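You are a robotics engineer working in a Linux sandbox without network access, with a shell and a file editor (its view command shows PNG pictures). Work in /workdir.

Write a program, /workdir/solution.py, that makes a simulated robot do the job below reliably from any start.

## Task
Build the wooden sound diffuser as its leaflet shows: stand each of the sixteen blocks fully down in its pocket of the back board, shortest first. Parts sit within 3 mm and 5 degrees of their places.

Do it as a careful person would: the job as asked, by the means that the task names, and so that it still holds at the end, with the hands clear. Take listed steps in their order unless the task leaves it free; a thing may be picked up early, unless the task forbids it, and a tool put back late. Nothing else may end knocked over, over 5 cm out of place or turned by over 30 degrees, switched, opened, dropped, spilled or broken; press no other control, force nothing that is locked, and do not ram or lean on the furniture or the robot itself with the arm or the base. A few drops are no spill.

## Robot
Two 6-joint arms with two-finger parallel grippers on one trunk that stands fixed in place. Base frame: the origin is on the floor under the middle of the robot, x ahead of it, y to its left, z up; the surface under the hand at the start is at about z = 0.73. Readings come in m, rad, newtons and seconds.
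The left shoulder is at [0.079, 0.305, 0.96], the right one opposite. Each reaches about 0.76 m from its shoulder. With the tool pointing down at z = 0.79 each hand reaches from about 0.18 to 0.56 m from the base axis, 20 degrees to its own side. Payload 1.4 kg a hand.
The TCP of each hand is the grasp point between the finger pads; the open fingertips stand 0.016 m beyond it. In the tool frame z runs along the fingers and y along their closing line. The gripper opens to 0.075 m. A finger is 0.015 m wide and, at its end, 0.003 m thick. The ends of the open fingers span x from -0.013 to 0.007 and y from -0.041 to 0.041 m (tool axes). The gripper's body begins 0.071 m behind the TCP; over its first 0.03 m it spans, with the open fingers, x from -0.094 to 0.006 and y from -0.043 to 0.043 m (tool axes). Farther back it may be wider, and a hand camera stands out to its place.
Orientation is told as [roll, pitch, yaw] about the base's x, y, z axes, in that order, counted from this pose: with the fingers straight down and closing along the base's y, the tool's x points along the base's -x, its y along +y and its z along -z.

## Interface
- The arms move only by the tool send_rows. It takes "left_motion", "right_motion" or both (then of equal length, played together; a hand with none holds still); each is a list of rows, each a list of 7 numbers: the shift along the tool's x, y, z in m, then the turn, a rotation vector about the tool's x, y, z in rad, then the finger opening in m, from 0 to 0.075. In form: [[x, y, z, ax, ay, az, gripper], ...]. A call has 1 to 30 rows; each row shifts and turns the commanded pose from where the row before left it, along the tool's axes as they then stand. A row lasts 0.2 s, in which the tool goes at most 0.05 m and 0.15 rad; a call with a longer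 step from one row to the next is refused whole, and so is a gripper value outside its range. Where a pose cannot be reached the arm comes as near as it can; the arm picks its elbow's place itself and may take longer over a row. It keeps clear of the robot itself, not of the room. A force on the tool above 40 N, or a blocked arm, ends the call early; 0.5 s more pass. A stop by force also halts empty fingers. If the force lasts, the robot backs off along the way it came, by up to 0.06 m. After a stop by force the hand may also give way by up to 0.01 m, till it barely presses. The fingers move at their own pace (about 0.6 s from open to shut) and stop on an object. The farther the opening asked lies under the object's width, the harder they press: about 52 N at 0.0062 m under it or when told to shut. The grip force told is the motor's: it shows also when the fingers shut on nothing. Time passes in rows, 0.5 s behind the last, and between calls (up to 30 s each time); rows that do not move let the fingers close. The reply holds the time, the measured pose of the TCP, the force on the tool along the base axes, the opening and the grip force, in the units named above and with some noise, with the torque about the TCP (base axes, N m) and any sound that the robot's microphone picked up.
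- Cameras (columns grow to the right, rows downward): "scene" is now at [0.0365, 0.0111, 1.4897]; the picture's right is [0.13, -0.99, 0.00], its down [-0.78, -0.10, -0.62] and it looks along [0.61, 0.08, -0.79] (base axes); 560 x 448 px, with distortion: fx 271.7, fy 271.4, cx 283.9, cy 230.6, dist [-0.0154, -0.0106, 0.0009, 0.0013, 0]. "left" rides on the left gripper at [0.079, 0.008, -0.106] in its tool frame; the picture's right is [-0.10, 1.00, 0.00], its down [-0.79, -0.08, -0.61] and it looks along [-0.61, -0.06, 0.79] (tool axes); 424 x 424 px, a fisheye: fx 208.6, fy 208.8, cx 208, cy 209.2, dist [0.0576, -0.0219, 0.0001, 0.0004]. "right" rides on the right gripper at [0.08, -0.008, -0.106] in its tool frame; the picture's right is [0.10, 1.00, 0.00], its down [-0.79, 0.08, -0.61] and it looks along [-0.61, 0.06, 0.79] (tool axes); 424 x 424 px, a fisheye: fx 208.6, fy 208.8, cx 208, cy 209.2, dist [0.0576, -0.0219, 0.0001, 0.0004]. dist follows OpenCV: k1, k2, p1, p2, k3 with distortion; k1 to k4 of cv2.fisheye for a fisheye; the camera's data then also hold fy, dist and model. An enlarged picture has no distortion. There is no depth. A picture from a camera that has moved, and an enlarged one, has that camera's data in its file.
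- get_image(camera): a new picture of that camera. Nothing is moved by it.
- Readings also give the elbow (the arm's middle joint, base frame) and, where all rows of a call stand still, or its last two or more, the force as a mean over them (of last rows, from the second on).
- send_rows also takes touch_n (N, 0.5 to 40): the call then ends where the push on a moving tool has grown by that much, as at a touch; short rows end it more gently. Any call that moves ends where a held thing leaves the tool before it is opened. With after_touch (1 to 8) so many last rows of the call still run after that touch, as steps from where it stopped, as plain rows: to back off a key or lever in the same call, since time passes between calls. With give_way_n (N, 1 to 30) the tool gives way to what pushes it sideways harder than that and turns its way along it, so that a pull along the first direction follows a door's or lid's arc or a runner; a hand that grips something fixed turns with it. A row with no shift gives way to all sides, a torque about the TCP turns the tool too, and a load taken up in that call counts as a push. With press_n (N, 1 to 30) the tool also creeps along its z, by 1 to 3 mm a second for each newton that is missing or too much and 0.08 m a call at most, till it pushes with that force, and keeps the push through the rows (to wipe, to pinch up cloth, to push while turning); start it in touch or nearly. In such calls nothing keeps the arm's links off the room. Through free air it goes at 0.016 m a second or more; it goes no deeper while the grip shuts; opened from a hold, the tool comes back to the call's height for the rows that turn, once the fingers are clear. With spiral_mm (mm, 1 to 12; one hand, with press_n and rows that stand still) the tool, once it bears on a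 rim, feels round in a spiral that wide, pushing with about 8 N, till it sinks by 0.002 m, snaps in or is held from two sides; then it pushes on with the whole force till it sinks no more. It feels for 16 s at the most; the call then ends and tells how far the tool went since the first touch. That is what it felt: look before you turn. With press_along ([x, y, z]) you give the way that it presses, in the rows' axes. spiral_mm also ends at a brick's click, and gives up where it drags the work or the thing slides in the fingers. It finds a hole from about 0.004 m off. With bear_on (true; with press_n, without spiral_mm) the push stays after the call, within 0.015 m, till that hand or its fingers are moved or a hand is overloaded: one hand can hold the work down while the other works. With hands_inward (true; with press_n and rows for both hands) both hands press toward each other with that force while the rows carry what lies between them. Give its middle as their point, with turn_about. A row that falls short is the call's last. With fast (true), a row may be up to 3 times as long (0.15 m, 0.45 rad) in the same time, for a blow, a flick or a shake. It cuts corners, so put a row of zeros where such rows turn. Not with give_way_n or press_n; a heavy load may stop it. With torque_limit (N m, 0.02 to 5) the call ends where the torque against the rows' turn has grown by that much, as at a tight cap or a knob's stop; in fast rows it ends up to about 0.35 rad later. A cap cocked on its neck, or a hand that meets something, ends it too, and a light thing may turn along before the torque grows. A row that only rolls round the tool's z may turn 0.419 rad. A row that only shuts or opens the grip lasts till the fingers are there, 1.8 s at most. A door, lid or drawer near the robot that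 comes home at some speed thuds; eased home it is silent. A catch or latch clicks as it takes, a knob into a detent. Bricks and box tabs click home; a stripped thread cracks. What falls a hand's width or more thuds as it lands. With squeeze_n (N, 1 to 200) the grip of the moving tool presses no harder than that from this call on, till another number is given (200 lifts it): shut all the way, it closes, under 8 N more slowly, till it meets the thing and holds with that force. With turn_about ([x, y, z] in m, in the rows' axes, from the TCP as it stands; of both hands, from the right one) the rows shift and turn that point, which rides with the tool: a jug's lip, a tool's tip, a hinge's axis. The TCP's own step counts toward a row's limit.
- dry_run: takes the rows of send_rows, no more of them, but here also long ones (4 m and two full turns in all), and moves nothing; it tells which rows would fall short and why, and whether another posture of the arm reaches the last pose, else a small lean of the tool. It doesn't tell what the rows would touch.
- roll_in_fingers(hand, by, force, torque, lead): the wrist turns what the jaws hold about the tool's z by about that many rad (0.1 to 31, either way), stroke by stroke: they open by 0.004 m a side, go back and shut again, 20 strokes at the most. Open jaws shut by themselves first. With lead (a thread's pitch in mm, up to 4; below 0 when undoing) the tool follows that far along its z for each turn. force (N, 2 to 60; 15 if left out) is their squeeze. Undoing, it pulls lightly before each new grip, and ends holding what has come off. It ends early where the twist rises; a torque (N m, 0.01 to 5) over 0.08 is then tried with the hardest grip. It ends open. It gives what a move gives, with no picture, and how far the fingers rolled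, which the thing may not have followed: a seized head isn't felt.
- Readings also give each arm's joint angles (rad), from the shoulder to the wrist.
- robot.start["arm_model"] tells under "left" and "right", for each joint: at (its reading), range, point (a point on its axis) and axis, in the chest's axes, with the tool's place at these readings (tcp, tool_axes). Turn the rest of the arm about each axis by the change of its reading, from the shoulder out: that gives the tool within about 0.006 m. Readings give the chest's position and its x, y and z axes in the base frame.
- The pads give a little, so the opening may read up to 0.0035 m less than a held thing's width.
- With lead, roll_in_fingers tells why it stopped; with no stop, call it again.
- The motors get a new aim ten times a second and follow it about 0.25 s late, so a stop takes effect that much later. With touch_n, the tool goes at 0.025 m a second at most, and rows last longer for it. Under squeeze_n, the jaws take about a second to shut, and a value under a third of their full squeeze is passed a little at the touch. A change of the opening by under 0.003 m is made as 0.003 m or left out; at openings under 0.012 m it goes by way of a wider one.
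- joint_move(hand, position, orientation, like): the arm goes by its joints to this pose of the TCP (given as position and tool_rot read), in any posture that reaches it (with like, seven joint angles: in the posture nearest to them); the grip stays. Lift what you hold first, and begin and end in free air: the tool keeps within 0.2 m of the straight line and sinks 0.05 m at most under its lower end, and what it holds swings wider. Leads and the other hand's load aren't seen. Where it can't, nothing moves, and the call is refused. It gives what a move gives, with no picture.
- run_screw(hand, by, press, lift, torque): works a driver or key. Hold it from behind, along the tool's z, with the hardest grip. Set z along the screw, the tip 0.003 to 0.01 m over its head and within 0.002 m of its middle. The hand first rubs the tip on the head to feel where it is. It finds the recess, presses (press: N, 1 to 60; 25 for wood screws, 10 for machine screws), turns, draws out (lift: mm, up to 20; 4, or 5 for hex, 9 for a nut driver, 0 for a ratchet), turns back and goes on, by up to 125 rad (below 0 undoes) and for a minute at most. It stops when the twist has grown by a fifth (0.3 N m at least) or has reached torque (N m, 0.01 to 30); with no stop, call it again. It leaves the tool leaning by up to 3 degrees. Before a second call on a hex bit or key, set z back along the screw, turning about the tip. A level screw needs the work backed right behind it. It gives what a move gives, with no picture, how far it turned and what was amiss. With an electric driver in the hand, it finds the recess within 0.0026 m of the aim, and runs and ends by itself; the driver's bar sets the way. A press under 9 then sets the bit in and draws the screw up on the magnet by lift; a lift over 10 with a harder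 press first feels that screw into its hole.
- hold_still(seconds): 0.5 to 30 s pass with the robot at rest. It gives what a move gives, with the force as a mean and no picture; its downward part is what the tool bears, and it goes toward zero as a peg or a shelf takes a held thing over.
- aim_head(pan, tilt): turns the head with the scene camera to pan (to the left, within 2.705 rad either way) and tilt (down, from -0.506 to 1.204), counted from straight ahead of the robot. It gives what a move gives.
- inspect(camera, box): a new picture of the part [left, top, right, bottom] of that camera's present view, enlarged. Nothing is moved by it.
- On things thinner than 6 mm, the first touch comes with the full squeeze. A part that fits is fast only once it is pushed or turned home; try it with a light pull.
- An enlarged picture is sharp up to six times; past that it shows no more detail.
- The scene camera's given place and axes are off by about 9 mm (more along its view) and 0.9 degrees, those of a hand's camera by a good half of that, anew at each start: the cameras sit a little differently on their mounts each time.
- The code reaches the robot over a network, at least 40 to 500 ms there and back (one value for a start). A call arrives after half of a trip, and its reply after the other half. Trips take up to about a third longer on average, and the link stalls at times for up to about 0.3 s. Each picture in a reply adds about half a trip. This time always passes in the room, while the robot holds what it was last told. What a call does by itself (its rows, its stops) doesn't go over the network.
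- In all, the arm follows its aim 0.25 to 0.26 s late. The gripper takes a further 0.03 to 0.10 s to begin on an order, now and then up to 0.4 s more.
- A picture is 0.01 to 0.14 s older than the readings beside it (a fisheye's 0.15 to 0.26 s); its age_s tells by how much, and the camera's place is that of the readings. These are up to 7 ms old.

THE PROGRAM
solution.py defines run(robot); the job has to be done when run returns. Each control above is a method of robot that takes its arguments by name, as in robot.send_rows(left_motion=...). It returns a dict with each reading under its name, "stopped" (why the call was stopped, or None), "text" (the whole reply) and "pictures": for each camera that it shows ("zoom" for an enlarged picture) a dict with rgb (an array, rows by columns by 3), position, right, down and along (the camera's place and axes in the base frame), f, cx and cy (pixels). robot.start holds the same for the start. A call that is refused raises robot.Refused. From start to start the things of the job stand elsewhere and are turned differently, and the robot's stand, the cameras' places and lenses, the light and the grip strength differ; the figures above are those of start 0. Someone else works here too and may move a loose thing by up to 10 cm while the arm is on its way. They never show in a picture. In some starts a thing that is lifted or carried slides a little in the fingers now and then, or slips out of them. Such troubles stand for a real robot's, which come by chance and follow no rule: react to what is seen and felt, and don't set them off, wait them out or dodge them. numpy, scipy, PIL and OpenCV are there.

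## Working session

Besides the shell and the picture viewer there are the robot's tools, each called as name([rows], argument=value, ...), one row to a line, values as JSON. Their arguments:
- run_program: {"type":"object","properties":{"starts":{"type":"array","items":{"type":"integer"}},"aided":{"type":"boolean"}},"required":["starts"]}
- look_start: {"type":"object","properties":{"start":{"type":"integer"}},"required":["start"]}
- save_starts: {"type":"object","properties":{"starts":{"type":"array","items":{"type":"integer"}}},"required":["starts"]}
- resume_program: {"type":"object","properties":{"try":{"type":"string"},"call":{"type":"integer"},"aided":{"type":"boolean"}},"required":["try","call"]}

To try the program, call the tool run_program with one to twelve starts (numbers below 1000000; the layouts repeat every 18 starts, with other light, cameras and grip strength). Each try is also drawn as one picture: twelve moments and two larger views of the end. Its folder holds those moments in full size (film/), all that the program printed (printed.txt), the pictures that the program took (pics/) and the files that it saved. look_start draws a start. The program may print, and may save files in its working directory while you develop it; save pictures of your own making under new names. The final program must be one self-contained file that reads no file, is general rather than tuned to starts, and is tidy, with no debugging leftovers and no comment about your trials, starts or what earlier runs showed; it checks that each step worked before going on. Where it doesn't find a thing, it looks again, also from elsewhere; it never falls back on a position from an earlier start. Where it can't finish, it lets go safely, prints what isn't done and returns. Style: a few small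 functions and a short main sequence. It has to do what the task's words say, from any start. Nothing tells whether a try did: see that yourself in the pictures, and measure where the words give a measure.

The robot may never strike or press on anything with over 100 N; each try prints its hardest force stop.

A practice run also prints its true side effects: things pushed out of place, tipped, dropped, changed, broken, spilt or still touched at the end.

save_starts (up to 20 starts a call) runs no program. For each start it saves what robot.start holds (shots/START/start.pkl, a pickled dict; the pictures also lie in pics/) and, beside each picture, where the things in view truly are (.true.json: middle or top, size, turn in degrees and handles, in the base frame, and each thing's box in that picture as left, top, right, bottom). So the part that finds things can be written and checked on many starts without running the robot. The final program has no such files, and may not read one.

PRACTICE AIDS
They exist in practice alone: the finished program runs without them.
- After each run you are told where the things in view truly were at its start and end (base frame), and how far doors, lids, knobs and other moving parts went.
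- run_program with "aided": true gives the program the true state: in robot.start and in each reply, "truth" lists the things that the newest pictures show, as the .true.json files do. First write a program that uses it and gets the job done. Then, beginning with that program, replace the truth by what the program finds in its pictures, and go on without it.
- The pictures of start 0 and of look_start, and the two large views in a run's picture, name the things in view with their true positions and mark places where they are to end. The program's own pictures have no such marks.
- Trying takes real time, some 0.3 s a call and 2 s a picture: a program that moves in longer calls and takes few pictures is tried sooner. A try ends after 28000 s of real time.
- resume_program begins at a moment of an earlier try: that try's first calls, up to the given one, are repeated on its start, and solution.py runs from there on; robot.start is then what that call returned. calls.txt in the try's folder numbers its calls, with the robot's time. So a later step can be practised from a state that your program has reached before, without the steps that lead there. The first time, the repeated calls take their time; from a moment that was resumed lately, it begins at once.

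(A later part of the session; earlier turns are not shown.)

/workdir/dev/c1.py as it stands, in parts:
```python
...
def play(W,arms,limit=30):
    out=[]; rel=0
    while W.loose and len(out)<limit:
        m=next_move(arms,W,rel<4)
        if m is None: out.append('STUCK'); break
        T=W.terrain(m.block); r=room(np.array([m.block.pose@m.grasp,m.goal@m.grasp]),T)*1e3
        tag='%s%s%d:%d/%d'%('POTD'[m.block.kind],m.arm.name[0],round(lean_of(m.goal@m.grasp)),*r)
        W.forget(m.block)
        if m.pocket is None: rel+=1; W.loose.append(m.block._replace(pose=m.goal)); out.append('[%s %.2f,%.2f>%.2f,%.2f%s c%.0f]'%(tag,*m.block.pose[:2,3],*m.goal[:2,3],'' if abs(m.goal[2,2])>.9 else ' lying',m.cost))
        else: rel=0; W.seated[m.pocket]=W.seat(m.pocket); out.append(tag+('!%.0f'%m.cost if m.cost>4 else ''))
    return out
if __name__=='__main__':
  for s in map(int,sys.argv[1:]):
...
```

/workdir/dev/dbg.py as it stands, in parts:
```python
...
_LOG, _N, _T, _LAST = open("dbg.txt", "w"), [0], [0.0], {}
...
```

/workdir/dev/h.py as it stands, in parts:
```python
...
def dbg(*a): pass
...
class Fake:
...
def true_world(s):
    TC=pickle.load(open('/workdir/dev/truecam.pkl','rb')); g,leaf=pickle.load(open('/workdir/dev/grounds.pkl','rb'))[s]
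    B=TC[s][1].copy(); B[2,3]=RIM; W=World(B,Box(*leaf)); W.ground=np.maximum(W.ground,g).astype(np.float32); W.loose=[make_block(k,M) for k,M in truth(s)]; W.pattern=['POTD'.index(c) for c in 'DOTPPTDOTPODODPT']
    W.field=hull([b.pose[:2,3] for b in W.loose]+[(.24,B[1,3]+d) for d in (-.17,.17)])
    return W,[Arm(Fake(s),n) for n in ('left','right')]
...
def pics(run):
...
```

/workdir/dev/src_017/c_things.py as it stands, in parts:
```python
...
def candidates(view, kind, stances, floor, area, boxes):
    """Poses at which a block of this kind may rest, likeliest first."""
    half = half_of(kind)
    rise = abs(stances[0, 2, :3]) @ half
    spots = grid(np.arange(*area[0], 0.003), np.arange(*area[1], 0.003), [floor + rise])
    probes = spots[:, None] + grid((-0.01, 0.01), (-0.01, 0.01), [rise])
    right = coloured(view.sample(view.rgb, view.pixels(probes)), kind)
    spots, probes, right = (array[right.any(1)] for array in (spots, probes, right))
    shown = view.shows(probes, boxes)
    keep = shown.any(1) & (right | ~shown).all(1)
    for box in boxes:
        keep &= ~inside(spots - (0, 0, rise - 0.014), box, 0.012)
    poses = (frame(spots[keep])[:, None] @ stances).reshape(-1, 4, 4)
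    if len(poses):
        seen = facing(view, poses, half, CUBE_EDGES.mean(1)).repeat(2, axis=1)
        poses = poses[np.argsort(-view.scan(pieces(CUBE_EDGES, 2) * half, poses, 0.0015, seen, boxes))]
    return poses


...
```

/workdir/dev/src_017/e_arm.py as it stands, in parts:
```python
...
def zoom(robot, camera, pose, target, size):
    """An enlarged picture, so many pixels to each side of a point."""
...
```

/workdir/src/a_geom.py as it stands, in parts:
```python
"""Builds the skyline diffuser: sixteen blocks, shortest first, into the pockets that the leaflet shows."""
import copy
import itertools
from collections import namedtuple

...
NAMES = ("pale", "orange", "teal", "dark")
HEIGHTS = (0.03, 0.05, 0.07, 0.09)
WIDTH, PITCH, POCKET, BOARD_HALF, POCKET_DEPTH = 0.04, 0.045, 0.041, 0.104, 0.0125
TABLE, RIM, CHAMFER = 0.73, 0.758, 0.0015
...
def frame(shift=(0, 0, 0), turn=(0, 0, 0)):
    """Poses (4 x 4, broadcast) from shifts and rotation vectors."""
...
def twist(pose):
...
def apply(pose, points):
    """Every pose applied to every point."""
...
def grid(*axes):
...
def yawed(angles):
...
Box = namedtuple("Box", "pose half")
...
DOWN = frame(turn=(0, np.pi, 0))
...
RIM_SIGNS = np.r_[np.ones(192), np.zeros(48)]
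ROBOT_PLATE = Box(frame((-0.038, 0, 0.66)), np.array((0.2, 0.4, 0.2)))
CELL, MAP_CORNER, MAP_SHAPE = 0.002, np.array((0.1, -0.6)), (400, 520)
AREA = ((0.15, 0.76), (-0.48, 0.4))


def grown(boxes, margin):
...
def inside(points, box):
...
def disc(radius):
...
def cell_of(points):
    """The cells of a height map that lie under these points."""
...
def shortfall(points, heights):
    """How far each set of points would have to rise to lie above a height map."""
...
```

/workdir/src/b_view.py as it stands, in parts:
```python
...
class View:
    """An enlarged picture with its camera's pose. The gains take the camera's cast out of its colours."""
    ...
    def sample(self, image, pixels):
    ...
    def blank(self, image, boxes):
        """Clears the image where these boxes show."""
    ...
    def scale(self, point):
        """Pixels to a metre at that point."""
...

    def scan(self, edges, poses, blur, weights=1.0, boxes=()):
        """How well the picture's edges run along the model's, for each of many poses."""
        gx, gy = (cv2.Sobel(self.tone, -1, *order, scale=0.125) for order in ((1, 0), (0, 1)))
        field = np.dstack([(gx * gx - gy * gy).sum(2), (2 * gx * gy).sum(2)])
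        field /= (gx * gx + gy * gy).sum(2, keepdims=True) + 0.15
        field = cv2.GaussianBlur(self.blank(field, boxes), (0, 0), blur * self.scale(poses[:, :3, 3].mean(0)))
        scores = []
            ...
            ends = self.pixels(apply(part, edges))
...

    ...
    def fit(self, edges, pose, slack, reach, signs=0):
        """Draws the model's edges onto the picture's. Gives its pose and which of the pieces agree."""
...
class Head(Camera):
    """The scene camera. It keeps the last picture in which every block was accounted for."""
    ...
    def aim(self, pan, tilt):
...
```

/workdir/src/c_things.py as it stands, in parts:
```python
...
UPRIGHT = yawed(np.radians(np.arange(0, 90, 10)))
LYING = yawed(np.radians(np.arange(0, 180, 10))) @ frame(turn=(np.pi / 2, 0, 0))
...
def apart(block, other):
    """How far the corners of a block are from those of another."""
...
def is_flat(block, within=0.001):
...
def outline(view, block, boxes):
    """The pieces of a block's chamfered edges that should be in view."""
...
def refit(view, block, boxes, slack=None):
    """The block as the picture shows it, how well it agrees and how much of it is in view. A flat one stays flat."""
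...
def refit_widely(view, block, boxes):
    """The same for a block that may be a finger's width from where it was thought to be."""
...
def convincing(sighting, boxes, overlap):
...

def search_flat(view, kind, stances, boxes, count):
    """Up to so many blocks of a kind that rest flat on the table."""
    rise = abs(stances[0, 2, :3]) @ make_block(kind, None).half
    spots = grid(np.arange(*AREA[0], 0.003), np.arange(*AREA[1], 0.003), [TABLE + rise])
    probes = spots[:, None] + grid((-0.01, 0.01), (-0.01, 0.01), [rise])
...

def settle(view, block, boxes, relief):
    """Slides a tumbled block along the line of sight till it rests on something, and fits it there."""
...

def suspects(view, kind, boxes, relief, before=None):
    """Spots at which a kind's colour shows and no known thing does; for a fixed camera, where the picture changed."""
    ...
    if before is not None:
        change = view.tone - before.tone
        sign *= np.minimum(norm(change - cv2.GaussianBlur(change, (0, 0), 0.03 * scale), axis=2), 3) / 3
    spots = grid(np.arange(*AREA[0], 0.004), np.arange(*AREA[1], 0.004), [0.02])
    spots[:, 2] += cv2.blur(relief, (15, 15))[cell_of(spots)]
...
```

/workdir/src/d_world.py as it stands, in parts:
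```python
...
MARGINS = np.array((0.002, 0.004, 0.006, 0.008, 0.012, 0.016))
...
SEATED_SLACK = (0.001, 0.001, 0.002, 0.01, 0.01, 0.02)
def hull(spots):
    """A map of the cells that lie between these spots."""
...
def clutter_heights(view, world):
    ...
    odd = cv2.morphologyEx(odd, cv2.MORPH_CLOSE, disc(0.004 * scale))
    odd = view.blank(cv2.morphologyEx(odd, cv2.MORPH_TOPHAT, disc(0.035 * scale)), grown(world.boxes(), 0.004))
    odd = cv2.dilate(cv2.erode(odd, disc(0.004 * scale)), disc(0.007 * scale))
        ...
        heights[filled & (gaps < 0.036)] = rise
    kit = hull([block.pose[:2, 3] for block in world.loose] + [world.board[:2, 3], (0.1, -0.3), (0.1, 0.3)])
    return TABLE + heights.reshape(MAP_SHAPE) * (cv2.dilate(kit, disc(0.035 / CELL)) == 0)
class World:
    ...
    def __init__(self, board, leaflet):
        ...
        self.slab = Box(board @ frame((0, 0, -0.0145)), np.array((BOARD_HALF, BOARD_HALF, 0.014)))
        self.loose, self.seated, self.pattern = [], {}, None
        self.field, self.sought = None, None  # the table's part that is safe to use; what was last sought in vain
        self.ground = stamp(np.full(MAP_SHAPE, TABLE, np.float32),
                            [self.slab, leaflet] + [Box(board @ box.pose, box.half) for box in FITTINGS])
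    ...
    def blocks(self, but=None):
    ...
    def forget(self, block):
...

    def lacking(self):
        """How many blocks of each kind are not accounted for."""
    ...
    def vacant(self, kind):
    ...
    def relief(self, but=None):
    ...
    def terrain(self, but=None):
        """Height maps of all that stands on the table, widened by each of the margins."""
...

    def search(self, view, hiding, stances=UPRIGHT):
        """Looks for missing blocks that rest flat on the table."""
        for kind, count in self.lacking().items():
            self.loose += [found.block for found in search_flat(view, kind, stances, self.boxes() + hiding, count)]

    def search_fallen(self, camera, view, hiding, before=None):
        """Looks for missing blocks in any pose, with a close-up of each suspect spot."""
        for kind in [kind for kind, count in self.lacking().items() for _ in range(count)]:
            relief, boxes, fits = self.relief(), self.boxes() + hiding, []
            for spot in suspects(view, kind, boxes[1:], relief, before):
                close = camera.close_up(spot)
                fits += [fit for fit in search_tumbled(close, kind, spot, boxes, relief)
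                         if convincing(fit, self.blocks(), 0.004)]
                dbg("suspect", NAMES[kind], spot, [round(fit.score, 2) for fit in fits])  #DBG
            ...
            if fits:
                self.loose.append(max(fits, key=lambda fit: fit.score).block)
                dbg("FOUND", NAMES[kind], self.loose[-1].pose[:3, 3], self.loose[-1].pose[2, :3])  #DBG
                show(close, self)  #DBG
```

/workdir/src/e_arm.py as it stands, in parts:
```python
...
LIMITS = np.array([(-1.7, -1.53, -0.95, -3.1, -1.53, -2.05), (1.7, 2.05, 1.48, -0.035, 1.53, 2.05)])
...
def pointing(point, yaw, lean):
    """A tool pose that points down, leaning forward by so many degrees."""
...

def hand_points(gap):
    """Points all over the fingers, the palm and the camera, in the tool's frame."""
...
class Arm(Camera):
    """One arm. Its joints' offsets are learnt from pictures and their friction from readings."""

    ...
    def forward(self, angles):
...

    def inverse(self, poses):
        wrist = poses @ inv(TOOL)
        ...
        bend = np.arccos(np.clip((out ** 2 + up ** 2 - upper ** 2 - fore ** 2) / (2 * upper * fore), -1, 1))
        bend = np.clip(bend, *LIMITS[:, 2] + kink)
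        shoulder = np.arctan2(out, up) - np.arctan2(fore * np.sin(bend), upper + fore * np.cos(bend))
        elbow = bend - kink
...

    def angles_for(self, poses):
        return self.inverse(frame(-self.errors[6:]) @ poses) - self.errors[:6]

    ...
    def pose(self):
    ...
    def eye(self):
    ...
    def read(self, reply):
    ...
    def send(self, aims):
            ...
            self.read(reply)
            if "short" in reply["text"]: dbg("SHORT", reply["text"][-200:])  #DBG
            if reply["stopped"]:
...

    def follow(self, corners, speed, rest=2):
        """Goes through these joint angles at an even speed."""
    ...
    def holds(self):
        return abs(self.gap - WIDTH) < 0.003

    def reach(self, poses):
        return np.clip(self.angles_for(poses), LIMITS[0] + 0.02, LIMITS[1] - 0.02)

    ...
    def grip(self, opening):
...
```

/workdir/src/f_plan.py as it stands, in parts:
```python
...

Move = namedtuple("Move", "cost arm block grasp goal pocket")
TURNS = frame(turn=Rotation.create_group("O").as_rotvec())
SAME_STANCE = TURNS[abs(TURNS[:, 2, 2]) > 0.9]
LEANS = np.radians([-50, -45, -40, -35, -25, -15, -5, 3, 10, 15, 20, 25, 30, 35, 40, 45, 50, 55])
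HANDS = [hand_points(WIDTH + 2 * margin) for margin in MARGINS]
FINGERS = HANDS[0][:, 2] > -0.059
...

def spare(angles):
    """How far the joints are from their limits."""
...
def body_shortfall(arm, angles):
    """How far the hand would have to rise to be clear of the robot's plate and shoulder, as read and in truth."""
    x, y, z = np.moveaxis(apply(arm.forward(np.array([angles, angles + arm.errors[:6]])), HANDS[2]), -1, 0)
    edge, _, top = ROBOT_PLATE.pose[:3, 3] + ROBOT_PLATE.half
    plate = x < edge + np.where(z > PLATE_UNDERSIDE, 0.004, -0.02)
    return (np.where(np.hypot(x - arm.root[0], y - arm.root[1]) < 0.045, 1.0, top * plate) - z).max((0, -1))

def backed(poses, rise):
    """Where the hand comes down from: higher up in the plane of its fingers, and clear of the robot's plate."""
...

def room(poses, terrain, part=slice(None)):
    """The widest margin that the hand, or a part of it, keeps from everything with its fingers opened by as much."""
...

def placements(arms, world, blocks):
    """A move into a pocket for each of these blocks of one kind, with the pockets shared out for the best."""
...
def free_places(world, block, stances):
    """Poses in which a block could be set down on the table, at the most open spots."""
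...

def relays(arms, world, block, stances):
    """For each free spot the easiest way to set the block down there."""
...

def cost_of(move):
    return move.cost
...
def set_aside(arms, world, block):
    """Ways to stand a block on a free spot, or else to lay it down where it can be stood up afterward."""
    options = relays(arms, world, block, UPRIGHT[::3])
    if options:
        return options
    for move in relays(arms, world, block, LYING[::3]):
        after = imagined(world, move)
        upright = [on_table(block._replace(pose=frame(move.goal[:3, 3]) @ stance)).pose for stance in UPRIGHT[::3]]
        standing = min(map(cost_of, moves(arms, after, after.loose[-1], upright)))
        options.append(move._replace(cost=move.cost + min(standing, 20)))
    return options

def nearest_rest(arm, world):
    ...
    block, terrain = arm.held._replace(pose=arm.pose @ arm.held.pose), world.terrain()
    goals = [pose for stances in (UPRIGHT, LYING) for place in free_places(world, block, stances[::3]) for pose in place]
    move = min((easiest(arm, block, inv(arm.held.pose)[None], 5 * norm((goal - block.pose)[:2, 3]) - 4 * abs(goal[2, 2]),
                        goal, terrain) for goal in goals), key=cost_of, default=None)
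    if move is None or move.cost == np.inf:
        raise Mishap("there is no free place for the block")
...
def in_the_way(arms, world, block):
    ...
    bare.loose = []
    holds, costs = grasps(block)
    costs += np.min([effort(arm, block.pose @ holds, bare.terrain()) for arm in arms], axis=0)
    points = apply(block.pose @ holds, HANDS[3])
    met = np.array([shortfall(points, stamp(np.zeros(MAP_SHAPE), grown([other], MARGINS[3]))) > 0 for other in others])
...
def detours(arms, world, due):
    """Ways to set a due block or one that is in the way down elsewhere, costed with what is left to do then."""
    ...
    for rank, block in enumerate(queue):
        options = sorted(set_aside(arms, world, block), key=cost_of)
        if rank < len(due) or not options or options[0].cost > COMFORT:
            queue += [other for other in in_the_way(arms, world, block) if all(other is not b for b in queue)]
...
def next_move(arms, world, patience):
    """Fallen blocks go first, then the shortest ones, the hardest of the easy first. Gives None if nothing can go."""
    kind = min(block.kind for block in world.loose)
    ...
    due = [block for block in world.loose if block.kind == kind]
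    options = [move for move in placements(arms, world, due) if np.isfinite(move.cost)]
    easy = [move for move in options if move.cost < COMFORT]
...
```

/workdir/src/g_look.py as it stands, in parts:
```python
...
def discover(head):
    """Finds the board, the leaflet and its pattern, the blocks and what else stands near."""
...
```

View /workdir/dev/z2.png

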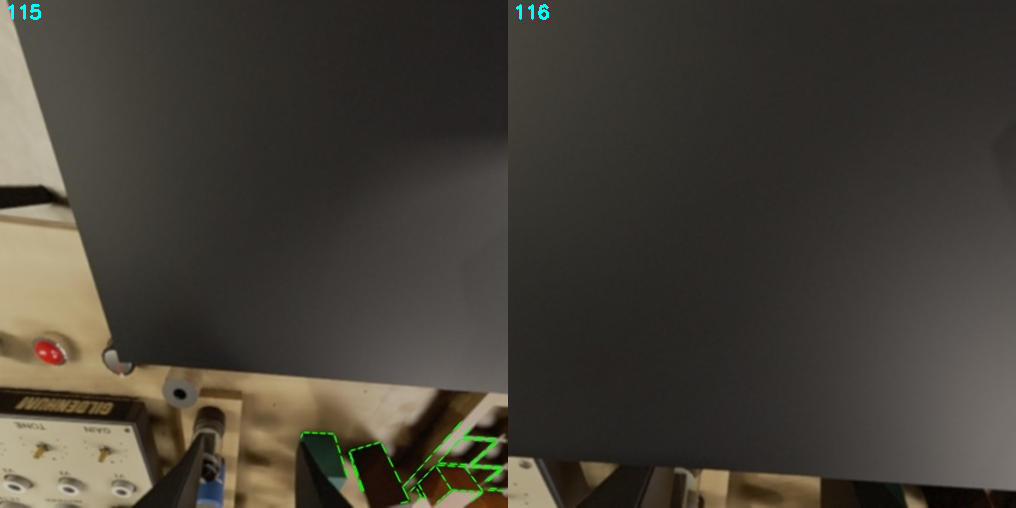

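View /workdir/dev/z.png

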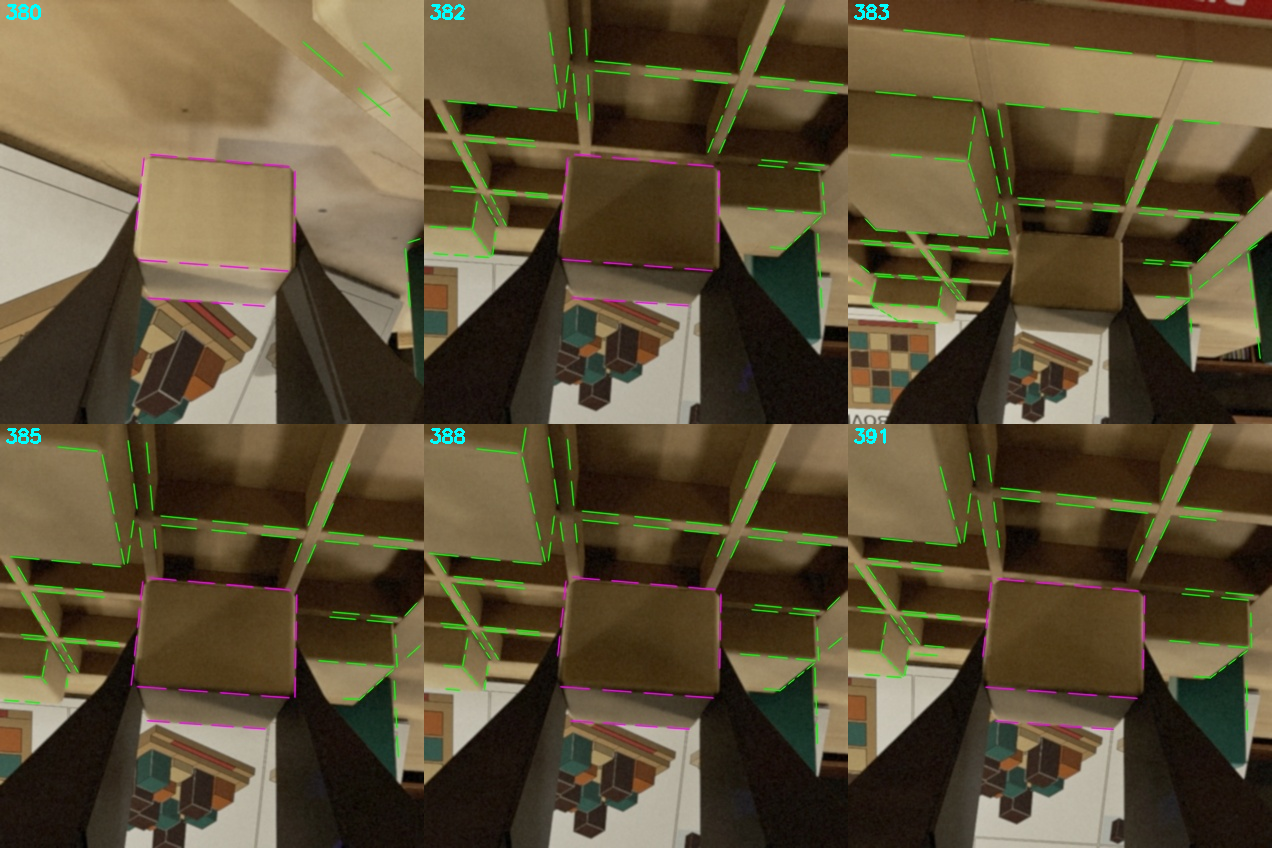

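```bash
cd /workdir && python - <<'E'
import cv2,numpy as np,glob
ims=[]
for r in ('020_start25','020_start27'):
    f=sorted(glob.glob(f'runs/{r}/pics/*zoom.png'),key=lambda f:int(f.split('/')[-1].split('_')[0]))
    im=cv2.imread(f[4]); ims.append(cv2.resize((255*(im/255.)**.7).astype(np.uint8),None,fx=1.4,fy=1.4,interpolation=cv2.INTER_CUBIC))
cv2.imwrite('dev/z.png',np.hstack(ims))
E
ls runs/020_start25 | head -5; dev/lg 020_start25 "travel\|review\|suspect\|trim\|held\|look\|margin\|hover" | tail -8 | cut -c1-150
```

```text
calls.txt
dbg.txt
film
film.png
pics
108 p24 LOST orange [0.49 -0.31 0.76] 0.23 0.88
135 p29 PUSHED [2.1 -1.6 -13.5 0.3 0.1 -0.4]
146 p33 survey 2 14 {} 
146 p33 MOVE pale left 14 0.9 [0.44 0.23 0.74] lean 15
195 p39 PUSHED [1.3 0.4 -12.5 -0.2 -0.3 0.1]
206 p41 survey 3 13 {} 
206 p43 survey 3 13 {} 
206 p45 survey 3 13 {} 
```

View /workdir/dev/z.png

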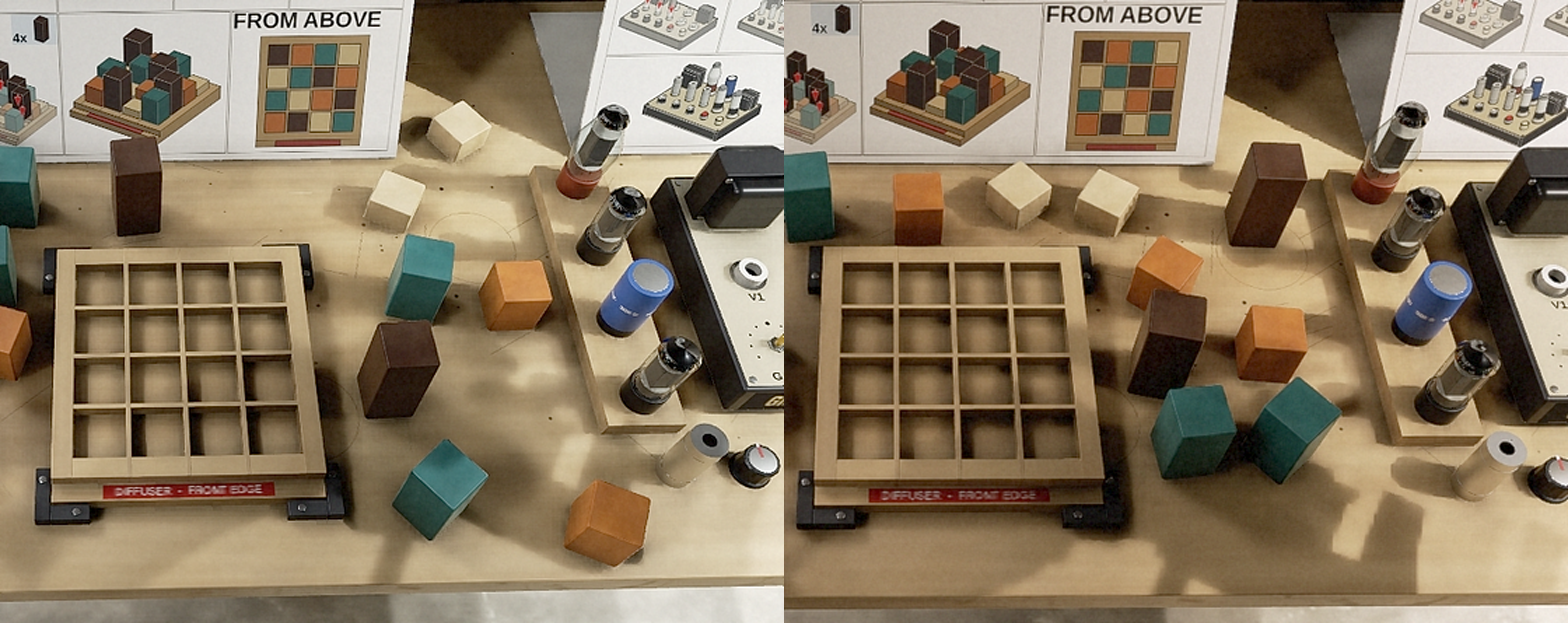

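```bash
cd /workdir/dev && cat > c8.py <<'E'
from h import *
class R:
    def __init__(s,run,n): s.p=pics(run); s.i=0; s.start=Fake(n).start
    def aim_head(s,**k): pass
    def get_image(s,**k): return {'pictures':{'scene':s.p[1]}}
    def inspect(s,**k): s.i+=1; return {'pictures':{'zoom':s.p[s.i]}}
def keep(*a): pass
import h; h.keep=keep
def replay(run,n):
    r=R(run,n); H=Head(r); H.aim(0,1); e=H.eye.copy(); W=discover(H); return r,H,W
if __name__=='__main__':
    r,H,W=replay('020_start25',7); v=View(r.p[5]); v.pose=H.eye
    def ray(u): d=v.pose[:3,:3]@np.r_[(np.array(u)/1.4-v.centre)/v.focal,1]; return d
    e=v.pose[:3,3]
    for base,top in (((572,187),(615,115)),((594,252),(631,200)),((621,316),(651,275)),((641,402),(680,350))):
        d=ray(base); b=e+d*(.752-e[2])/d[2]; d=ray(top); t=e+d*norm((b-e)[:2])/norm(d[:2]); print(b,t,b-W.board[:3,3])
    for u in ((40,590),(700,578)): d=ray(u); print('edge',e+d*(.73-e[2])/d[2]-W.board[:3,3])
    b=[b for b in W.loose if b.pose[0,3]>.64][0]; print(b.pose[:3,3],np.degrees(twist(b.pose)[5]),W.board[:3,3])
    for x in np.arange(.66,.48,-.012): print('%.3f'%x,' '.join('%3d'%((W.ground[cell_of(np.array((x,y)))]-TABLE)*1e3) for y in np.arange(-.35,-.46,-.006)))
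    print('     ',' '.join('%3d'%(-y*1e3) for y in np.arange(-.35,-.46,-.006)))
    for l in (35,40,45):
        Q=apply(pointing(b.pose[:3,3]+(0,0,.018),np.degrees(twist(b.pose)[5])%90,l),HANDS[0]); Q=Q[Q[:,1]<b.pose[1,3]-.07]; print(l,Q[Q[:,2]<.86].round(3).tolist()[:12])
E
python c8.py
```

```text
[ 0.605 -0.389  0.752] [ 0.604 -0.39   0.849] [ 0.174 -0.356 -0.006]
[ 0.534 -0.392  0.752] [ 0.533 -0.393  0.828] [ 0.103 -0.359 -0.006]
[ 0.469 -0.4    0.752] [ 0.47  -0.399  0.814] [ 0.039 -0.367 -0.006]
[ 0.39  -0.395  0.752] [ 0.394 -0.392  0.831] [-0.04  -0.363 -0.006]
edge [-0.182  0.108 -0.028]
edge [-0.173 -0.381 -0.028]
[ 0.677 -0.3    0.745] 35.10905840096529 [ 0.43  -0.033  0.758]
0.660   0   0   0   0   0   0   0   0   0   0   0   0   4   4   4   0   0   0   0
0.648   0   0   0   0   0   0   0   0   0   4  14  19  19  14   4   0   0   0  74
0.636   0   0   0   0   0   0   0  14  24  29  35  35  24   9   0   0   0  90  90
0.624   0   0   0   0   0  29  35  40  50  50  45  35   9   0   0   0   0   0   0
0.612   0   0   0   0  45  50  60  65  65  60  40  14   0   0   9  14  14  14   9
0.600   0   0   0  60  69  79  79  74  65  40   0   0  24  29  29  29  24  19   9
0.588   0   0   0  84  95  95  84  74  50   0   0  40  45  45  45  35  24  14  60
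0.576   0   0   0   0   0   0   0   0   0   0  60  60  60  55  50  40  24  69  65
0.564   0   0   0   0   0   0   0   0   0   0  74  74  65  55  45   0  84  74  69
0.552   0   0   0   0   0   0   0   0   0   0   0   0   0   0   0   0  84  84  79
0.540   0   0   0   0   0   0   0   0   0   0   0   0   0   0   9 100 100  95 120
0.528   0   0   0   0   0   0   0   0   0   0   0   0  24 120 115 110 134 134 130
0.516   0   0   0   0   0   0   0   0   0   0  45 130 130 125 139 139 139 139  65
0.504   0   0   0   0   0   0   0   0   0 139 139 139 139 139 139 139  79  69  65
0.492   0   0   0   0   0   0   0 139 139 139 139 139 139 139 100  90  79  69  65
0.480   0   0   0   0   0  95 139 139 139 139 134 125 115 105 100  90  79  69  65
      350 356 362 368 374 380 386 392 398 404 410 416 422 428 434 440 446 452 458
35 [[0.672, -0.374, 0.816], [0.646, -0.377, 0.849], [0.591, -0.389, 0.811], [0.576, -0.4, 0.837], [0.582, -0.376, 0.811], [0.567, -0.387, 0.837], [0.558, -0.374, 0.837], [0.58, -0.397, 0.801], [0.565, -0.408, 0.827], [0.571, -0.384, 0.801], [0.556, -0.395, 0.827], [0.561, -0.371, 0.801]]
40 [[0.672, -0.372, 0.805], [0.669, -0.376, 0.812], [0.653, -0.372, 0.855], [0.64, -0.381, 0.842], [0.588, -0.391, 0.8], [0.571, -0.403, 0.825], [0.579, -0.378, 0.8], [0.562, -0.39, 0.825], [0.553, -0.377, 0.825], [0.577, -0.399, 0.789], [0.561, -0.411, 0.814], [0.568, -0.386, 0.789]]
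45 [[0.67, -0.374, 0.801], [0.665, -0.379, 0.807], [0.646, -0.376, 0.85], [0.634, -0.384, 0.835], [0.586, -0.393, 0.789], [0.567, -0.406, 0.812], [0.577, -0.38, 0.789], [0.558, -0.393, 0.812], [0.549, -0.38, 0.812], [0.576, -0.4, 0.777], [0.557, -0.413, 0.8], [0.567, -0.387, 0.777]]
```

```bash
cd /workdir && python - <<'E'
def sub(path, *pairs):
    s=open(path).read()
    for a,b in pairs:
        if isinstance(a,tuple):
            i=s.index(a[0]); j=s.index(a[1],i+1) if a[1] else len(s); s=s[:i]+b+s[j:]
        else:
            assert s.count(a)==1,(path,a,s.count(a)); s=s.replace(a,b)
    open(path,'w').write(s)
import inspect
open('dev/ed.py','w').write('''def sub(path, *pairs):
    path='/workdir/src/'+path if '/' not in path else path
    s=open(path).read()
    for a,b in pairs:
        if isinstance(a,tuple):
            i=s.index(a[0]); j=s.index(a[1],i+1) if a[1] else len(s); s=s[:i]+b+s[j:]
        else:
            assert s.count(a)==1,(path,a,s.count(a)); s=s.replace(a,b)
    open(path,'w').write(s)
''')
sub('src/a_geom.py',("import copy\n","import copy\nimport functools\n"),("AREA = ((0.15, 0.76), (-0.48, 0.4))\n",""))
sub('src/b_view.py',('''    def scan(self, edges''','''    def change(self, before):
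        """How much each part of a fixed camera's picture has changed, from 0 to 1."""
        change = self.tone - before.tone
        change -= cv2.GaussianBlur(change, (0, 0), 0.035 * self.focal)
        return np.minimum(norm(change, axis=2) / 3, 1)

    def scan(self, edges'''))
sub('src/c_things.py',
 ("def search_flat(view, kind, stances, boxes, count):","def search_flat(view, kind, stances, area, boxes, count):"),
 ("np.arange(*AREA[0], 0.003), np.arange(*AREA[1], 0.003)","np.arange(*area[0], 0.003), np.arange(*area[1], 0.003)"),
 ("def suspects(view, kind, boxes, relief, before=None):","def suspects(view, kind, area, boxes, relief, before=None):"),
 (("        change = view.tone - before.tone","    spots = grid(np.arange(*AREA"),"        sign *= view.change(before)\n"),
 ("np.arange(*AREA[0], 0.004), np.arange(*AREA[1], 0.004)","np.arange(*area[0], 0.004), np.arange(*area[1], 0.004)"))
sub('src/d_world.py',
 (("    odd = view.blank(cv2.morphologyEx","    kit = hull("),'''    small = view.blank(cv2.morphologyEx(odd, cv2.MORPH_TOPHAT, disc(0.035 * scale)), grown(world.boxes(), 0.004))
    small = cv2.dilate(cv2.erode(small, disc(0.004 * scale)), disc(0.007 * scale))
    cells = grid(*(MAP_CORNER[i] + CELL * np.arange(MAP_SHAPE[i]) for i in range(2)), [TABLE])
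    heights, gaps = np.zeros(len(cells), np.float32), np.zeros(len(cells))
    for rise in np.arange(0, 0.14, 0.005):
        pixels = view.pixels(cells + (0, 0, rise))
        filled = (view.sample(small, pixels) > 0) | (view.sample(odd, pixels) * heights > 0.03)
        gaps += 0.005 * ~filled
        heights[filled & (gaps < 0.036)] = rise
'''),
 ("        self.loose, self.seated, self.pattern = [], {}, None\n","        self.loose, self.lost, self.seated, self.trusted, self.pattern = [], [], {}, set(), None\n        self.area = board[:2, 3, None] + (-0.4, 0.4)  # where blocks are sought\n"),
 ("        self.field, self.sought = None, None  # the table's part that is safe to use; what was last sought in vain\n","        self.field, self.sought = None, None  # where blocks may be set down; what was last sought in vain\n"),
 ('''    def lacking(self):''','''    def lose(self, block):
        dbg("LOST", NAMES[block.kind], block.pose[:3, 3])  #DBG
        self.forget(block)
        self.lost.append(block)

    def phantoms(self):
        """Things that were twice taken for a block and were none."""
        return [one for one, other in itertools.combinations(self.lost, 2) if norm((one.pose - other.pose)[:, 3]) < 0.02]

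    def lacking(self):'''),
 (("    def follow(self","    def search(self"),'''    def follow(self, view, blocks, hiding, within=0):
        """Fits those of these blocks anew that are in view and off by so much. Gives the ones that seem to be gone."""
        gone = []
        for block in list(blocks):
            boxes = self.boxes(block) + hiding
            if len(outline(view, block, boxes)) < 18:
                continue
            again, least = refit(view, block, boxes), 0.5
            if again.score < least:
                again, least = refit_widely(view, block, boxes), 0.67
            if not is_flat(block):
                again = settle(view, again.block, boxes, self.relief(block))
            if again.shown > 0.55 and again.score < least:
                dbg("doubt", NAMES[block.kind], block.pose[:3, 3], "%.2f %.2f" % again[1:])  #DBG
                gone.append(block)
            elif again.shown > 0.55 and apart(again.block, block) > within:
                self.forget(block)
                self.loose.append(again.block)
        return gone

    def verdict(self, view, pocket, hiding):
        """1 if the picture shows the right block fully down in a pocket, -1 if it shows that it isn't, else 0."""
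        seat = self.seated.get(pocket) or self.seat(pocket)
        seen = refit(view, seat, self.boxes(seat) + hiding, SEATED_SLACK)
        tops = [apply(block.pose, block.half * (0, 0, 1)) for block in (seat, seen.block)]
        shift = norm(view.pixels(tops[0]) - view.pixels(tops[1])) / view.scale(tops[0])
        _LAST.setdefault("review", []).append("%d:%.2f/%.2f/%.1f" % (pocket, seen.score, seen.shown, shift * 1e3))  #DBG
        if seen.shown < 0.4:
            return 0
        return 1 if seen.score > 0.6 and shift < 0.003 else -1 if seen.score < 0.3 or shift > 0.0045 else 0

'''),
 (("    def search(self","    def search_fallen"),'''    def search(self, view, hiding, stances=UPRIGHT):
        """Looks for missing blocks that rest flat on the table."""
        for kind, count in self.lacking().items():
            boxes = self.boxes() + self.phantoms() + hiding
            self.loose += [found.block for found in search_flat(view, kind, stances, self.area, boxes, count)]

'''),
 ("self.relief(), self.boxes() + hiding, []","self.relief(), self.boxes() + self.phantoms() + hiding, []"),
 ("suspects(view, kind, boxes[1:]","suspects(view, kind, self.area, boxes[1:]"),
 ("convincing(fit, self.blocks(), 0.004)","convincing(fit, self.blocks() + self.phantoms(), 0.004)"),
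 ("                self.loose.append(max(fits, key=lambda fit: fit.score).block)\n                dbg(\"FOUND\", NAMES[kind], self.loose[-1].pose[:3, 3], self.loose[-1].pose[2, :3])  #DBG\n",
  "                self.admit(max(fits, key=lambda fit: fit.score).block)\n"),
 ('''    def search_fallen(''','''    def admit(self, block):
        """Takes in a block that was found, as loose unless it stands in a pocket of its kind."""
        dbg("FOUND", NAMES[block.kind], block.pose[:3, 3], block.pose[2, :3])  #DBG
        for pocket in self.vacant(block.kind):
            if norm((block.pose - self.seat(pocket).pose)[:3, 3]) < 0.005 and abs(block.pose[2, 2]) > 0.997:
                self.seated[pocket] = self.seat(pocket)
                return
        self.loose.append(block)

    def search_fallen('''))
sub('src/e_arm.py',
 ("def hand_points(gap):","@functools.lru_cache(64)\ndef hand_points(gap):"),
 ("    def inverse(self, poses):","    def inverse(self, poses, least_elbow=-np.pi):"),
 ("        bend = np.clip(bend, *LIMITS[:, 2] + kink)\n","        bend = np.maximum(bend, least_elbow + kink)\n"),
 ("    def angles_for(self, poses):\n        return self.inverse(frame(-self.errors[6:]) @ poses) - self.errors[:6]","    def angles_for(self, poses, least_elbow=-np.pi):\n        return self.inverse(frame(-self.errors[6:]) @ poses, least_elbow + self.errors[2]) - self.errors[:6]"),
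 ("np.clip(self.angles_for(poses), LIMITS[0] + 0.02","np.clip(self.angles_for(poses, LIMITS[0, 2] + 0.02), LIMITS[0] + 0.02"),
 ("        return abs(self.gap - WIDTH) < 0.003\n","        return bool(self.held) and WIDTH - 0.003 < self.gap < 2 * abs(self.held.pose[1, :3]) @ self.held.half + 0.002\n"),
 ('''dbg("SHORT", reply["text"][-200:])''','''dbg("SHORT", [l for l in reply["text"].splitlines() if "short" in l][0][:200])'''))
sub('src/f_plan.py',
 ('Move = namedtuple("Move", "cost arm block grasp goal pocket")','Move = namedtuple("Move", "cost arm block grasp width goal pocket")'),
 (("HANDS = [","def spare"),'''FINGERS = hand_points(WIDTH)[:, 2] > -0.059
DIAGONAL, COMFORT, PLATE_UNDERSIDE = 0.055, 4.2, 0.79


def grasps(block, width):
    """Tool poses at which the fingers hold a block from above, by two faces or two edges, and a cost for each."""
    poses, costs = [], []
    turns = TURNS if width == WIDTH else yawed(np.pi / 4) @ SAME_STANCE
    for turn in turns[(block.pose @ turns)[:, 2, 2] > 0.55]:
        half = abs(turn[:3, :3].T) @ block.half
        shifts = (0.02 - half[0], 0, half[0] - 0.02) if half[0] > half[1] + 0.001 else [0]
        for lean, depth, shift in grid(LEANS, (0.014, 0.024) if abs(2 * half[1] - width) < 0.002 else (), shifts):
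            pad = half[2] - depth + 0.008 * (np.cos(lean) + abs(np.sin(lean)))
            poses.append(turn @ frame((shift, 0, pad), (0, -lean, 0)) @ DOWN @ frame((0, 0, -0.008)))
            costs.append(3 * (lean - 0.2) ** 2 + 0.004 / depth + 10 * abs(shift) + 2 * (width != WIDTH))
    poses = np.reshape(poses, (-1, 4, 4))
    clear = ~inside(apply(poses, hand_points(width)[~FINGERS]), Box(np.eye(4), block.half + 0.008)).any(1)
    return poses[clear], np.array(costs)[clear]


'''),
 ("    x, y, z = np.moveaxis(apply(arm.forward(np.array([angles, angles + arm.errors[:6]])), HANDS[2]), -1, 0)\n    edge, _, top = ROBOT_PLATE.pose[:3, 3] + ROBOT_PLATE.half\n    plate = x < edge + np","    poses = arm.forward(np.array([angles, angles + arm.errors[:6]]))\n    x, y, z = np.moveaxis(apply(poses, hand_points(DIAGONAL)), -1, 0)\n    plate = x < PLATE_EDGE + np"),
 ("1.0, top * plate) - z)","1.0, PLATE_TOP * plate) - z)"),
 (("def room(","def placements"),'''def room(poses, terrain, width, part=slice(None)):
    """The widest margin that the hand, or a part of it, keeps from everything with its fingers opened by as much."""
    margins, free = np.zeros(len(poses)), np.arange(len(poses))
    for margin, heights in zip(MARGINS, terrain):
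        hand = hand_points(min(width + 2 * margin, 0.075))[part]
        free = free[shortfall(apply(poses[free], hand), heights) < -0.002 - margin / 8]
        margins[free] = margin
    return margins


def blind(arm, poses):
    """Whether the robot's plate hides each pose's place from the hand's camera on the way down."""
    eyes, spots = (backed(poses, 0.035) @ arm.mount)[:, :3, 3], poses[:, :3, 3]
    share = np.clip((eyes[:, 2] - PLATE_TOP) / (eyes[:, 2] - spots[:, 2]), 0, 1)
    return eyes[:, 0] + share * (spots[:, 0] - eyes[:, 0]) < PLATE_EDGE + 0.005


def effort(arm, poses, terrain, width, rise=0.07):
    """A cost for coming down to each pose from so high; endless where the arm can't."""
    costs = np.full(len(poses), np.inf)
    able = np.nonzero(poses[:, 2, 2] < -0.5)[0]
    if len(able):
        angles = arm.angles_for(np.array([backed(poses[able], share * rise) for share in (0, 0.4, 1)]))
        slack = spare(angles).min(0)
        near = (slack > 0.04) & (poses[able, 0, 3] < 0.34)
        if near.any():
            slack[near] *= body_shortfall(arm, angles[:, near]).max(0) < 0
        able, slack = able[slack > 0.04], slack[slack > 0.04]
    if len(able):
        with np.errstate(divide="ignore"):
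            costs[able] = (0.008 / room(poses[able], terrain, width)) ** 2 + 0.03 / slack + 6 * blind(arm, poses[able])
    for failure in arm.failures:
        costs += 1.5 * (norm((poses - failure)[:, :3] * (1, 1, 1, 15), axis=(1, 2)) < 0.4)
    return costs


def easiest(arm, block, holds, width, taking, goal, terrain):
    """The best of these holds for bringing a block to a goal, any way round."""
    ends = goal @ SAME_STANCE
    poses = (ends[:, None] @ holds).reshape(-1, 4, 4)
    costs = effort(arm, poses, terrain, width, max(0.07, 0.02 + HEIGHTS[block.kind])).reshape(len(ends), -1) + taking
    end, hold = np.unravel_index(costs.argmin(), costs.shape)
    return Move(costs.min(), arm, block, holds[hold], width, ends[end], None)


def moves(arms, world, block, goals, width=WIDTH):
    """For each goal the easiest way to bring the block there with one grip."""
    best = [Move(np.inf, None, block, None, width, goal, None) for goal in goals]
    terrain, (holds, base) = world.terrain(block), grasps(block, width)
    for arm in arms:
        taking = base + effort(arm, block.pose @ holds, terrain, width)
        able = np.isfinite(taking)
        for i, goal in enumerate(goals if able.any() else ()):
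            if taking.min() < best[i].cost:
                move = easiest(arm, block, holds[able], width, taking[able], goal, terrain)
                best[i] = move if move.cost < best[i].cost else best[i]
    return best


'''),
 (("def relays(","def cost_of"),'''def relays(arms, world, block, stances, width=WIDTH):
    """For each free spot the easiest way to set the block down there, the best first."""
    goals = [pose for place in free_places(world, block, stances) for pose in place]
    options = moves(arms, world, block, goals, width)
    spots = [options[first:first + len(stances)] for first in range(0, len(options), len(stances))]
    return sorted((move for move in (min(spot, key=cost_of) for spot in spots) if move.arm), key=cost_of)


'''),
 ('''    options = relays(arms, world, block, UPRIGHT[::3])
    if options:
        return options
''','''    options = relays(arms, world, block, UPRIGHT[::3])
    if not options or options[0].cost > COMFORT:
        options = sorted(options + relays(arms, world, block, UPRIGHT[::3], DIAGONAL), key=cost_of)
    if options:
        return options
'''),
 ("        options.append(move._replace(cost=move.cost + min(standing, 20)))\n    return options","        options.append(move._replace(cost=move.cost + min(standing, 20)))\n    return sorted(options, key=cost_of)"),
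 (("    goals = [pose for stances in (UPRIGHT, LYING)","    if move is None or"),'''    places = free_places(world, block, UPRIGHT[::3]) + free_places(world, block, LYING[::3])
    move = min((easiest(arm, block, inv(arm.held.pose)[None], round(arm.gap, 3),
                        5 * norm((goal - block.pose)[:2, 3]) - 4 * abs(goal[2, 2]), goal, terrain)
                for place in places for goal in place), key=cost_of, default=None)
'''),
 ("    holds, costs = grasps(block)\n    costs += np.min([effort(arm, block.pose @ holds, bare.terrain()) for","    holds, costs = grasps(block, WIDTH)\n    costs += np.min([effort(arm, block.pose @ holds, bare.terrain(), WIDTH) for"),
 ("HANDS[3])","hand_points(WIDTH + 2 * MARGINS[3]))"),
 ("        options = sorted(set_aside(arms, world, block), key=cost_of)\n","        options = set_aside(arms, world, block)\n"),
 ("then the shortest ones, the hardest of the easy first. Gives None if nothing can go.","then the shortest ones, by way of the table if need be. None if nothing can go."),
 (("    options = [move for move in placements(arms, world, due) if",None),'''    options = [move for move in placements(arms, world, due) if move.arm]
    if not options or patience and min(map(cost_of, options)) > COMFORT:
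        options += detours(arms, world, due)
    return min(options, key=cost_of, default=None)
'''))
sub('src/a_geom.py',("ROBOT_PLATE = Box(frame((-0.038, 0, 0.66)), np.array((0.2, 0.4, 0.2)))","PLATE_EDGE, PLATE_TOP, PLATE_UNDERSIDE = 0.162, 0.86, 0.79\nROBOT_PLATE = Box(frame((PLATE_EDGE - 0.2, 0, PLATE_TOP - 0.2)), np.array((0.2, 0.4, 0.2)))"))
sub('src/f_plan.py',("DIAGONAL, COMFORT, PLATE_UNDERSIDE = 0.055, 4.2, 0.79","DIAGONAL, COMFORT = 0.055, 4.2"))
sub('dev/h.py',("W.field=hull([b.pose[:2,3] for b in W.loose]+[(.24,B[1,3]+d) for d in (-.17,.17)])","W.field=hull([b.pose[:2,3] for b in W.loose])"))
sub('dev/c1.py',("m.goal@m.grasp]),T)*1e3","m.goal@m.grasp]),T,m.width)*1e3"),("tag='%s%s%d:%d/%d'%('POTD'[m.block.kind],","tag='%s%s%d:%d/%d'%('POTD'[m.block.kind]+'x'*(m.width>WIDTH),"))
E
cat dev/b9.py | head -30
```

```text
from h import *
TC=pickle.load(open('truecam.pkl','rb')); ims=[]; Ws={}
for s in (map(int,sys.argv[1:]) if sys.argv[1:] else range(18)):
    L=load(s); T=truth(s); B=TC[s][1]; t0=time.time()
    views=[View(L[i][2]) for i in (1,2,3,4)]
    for v in views: v.pose=TC[s][0]@v.pose
    W=World(B,find_leaflet(views[3],B))
    for v in (views[1],views[2],views[0]): W.update(v)
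    errs=[];bad=[]
    for b in W.loose:
        d=min((norm(M[:2,3]-b.pose[:2,3]),abs((np.degrees(twist(inv(M)@b.pose)[5])+45)%90-45)) for k,M in T if k==b.kind)
        (errs if d[0]<.01 else bad).append(d if d[0]<.01 else (b.kind,b.pose[:2,3]))
    t1=time.time(); W.ground=clutter_heights(views[0],W); t2=time.time(); H=W.terrain()
    print(s,len(W.loose),'maxerr',(np.max(errs,0)*[1e3,1]).round(1),bad,[(k,M[:2,3],[np.round(refit(v,make_block(k,M),W.boxes())[1:],2) for v in views[:3]]) for k,M in T if min(norm(M[:2,3]-b.pose[:2,3]) for b in W.loose)>.01],'%.1f %.1f %.1f'%(t1-t0,t2-t1,time.time()-t2))
    im=np.clip((H[0]-TABLE)/.14*255,0,255).astype(np.uint8); im=cv2.applyColorMap(im,cv2.COLORMAP_TURBO)[::-1,::-1]; ims.append(cv2.resize(im,None,fx=.75,fy=.75,interpolation=cv2.INTER_AREA))
    Ws[s]=W.ground,tuple(W.leaflet)
sheet('z',ims,5); pickle.dump(Ws,open('grounds.pkl','wb'))
```

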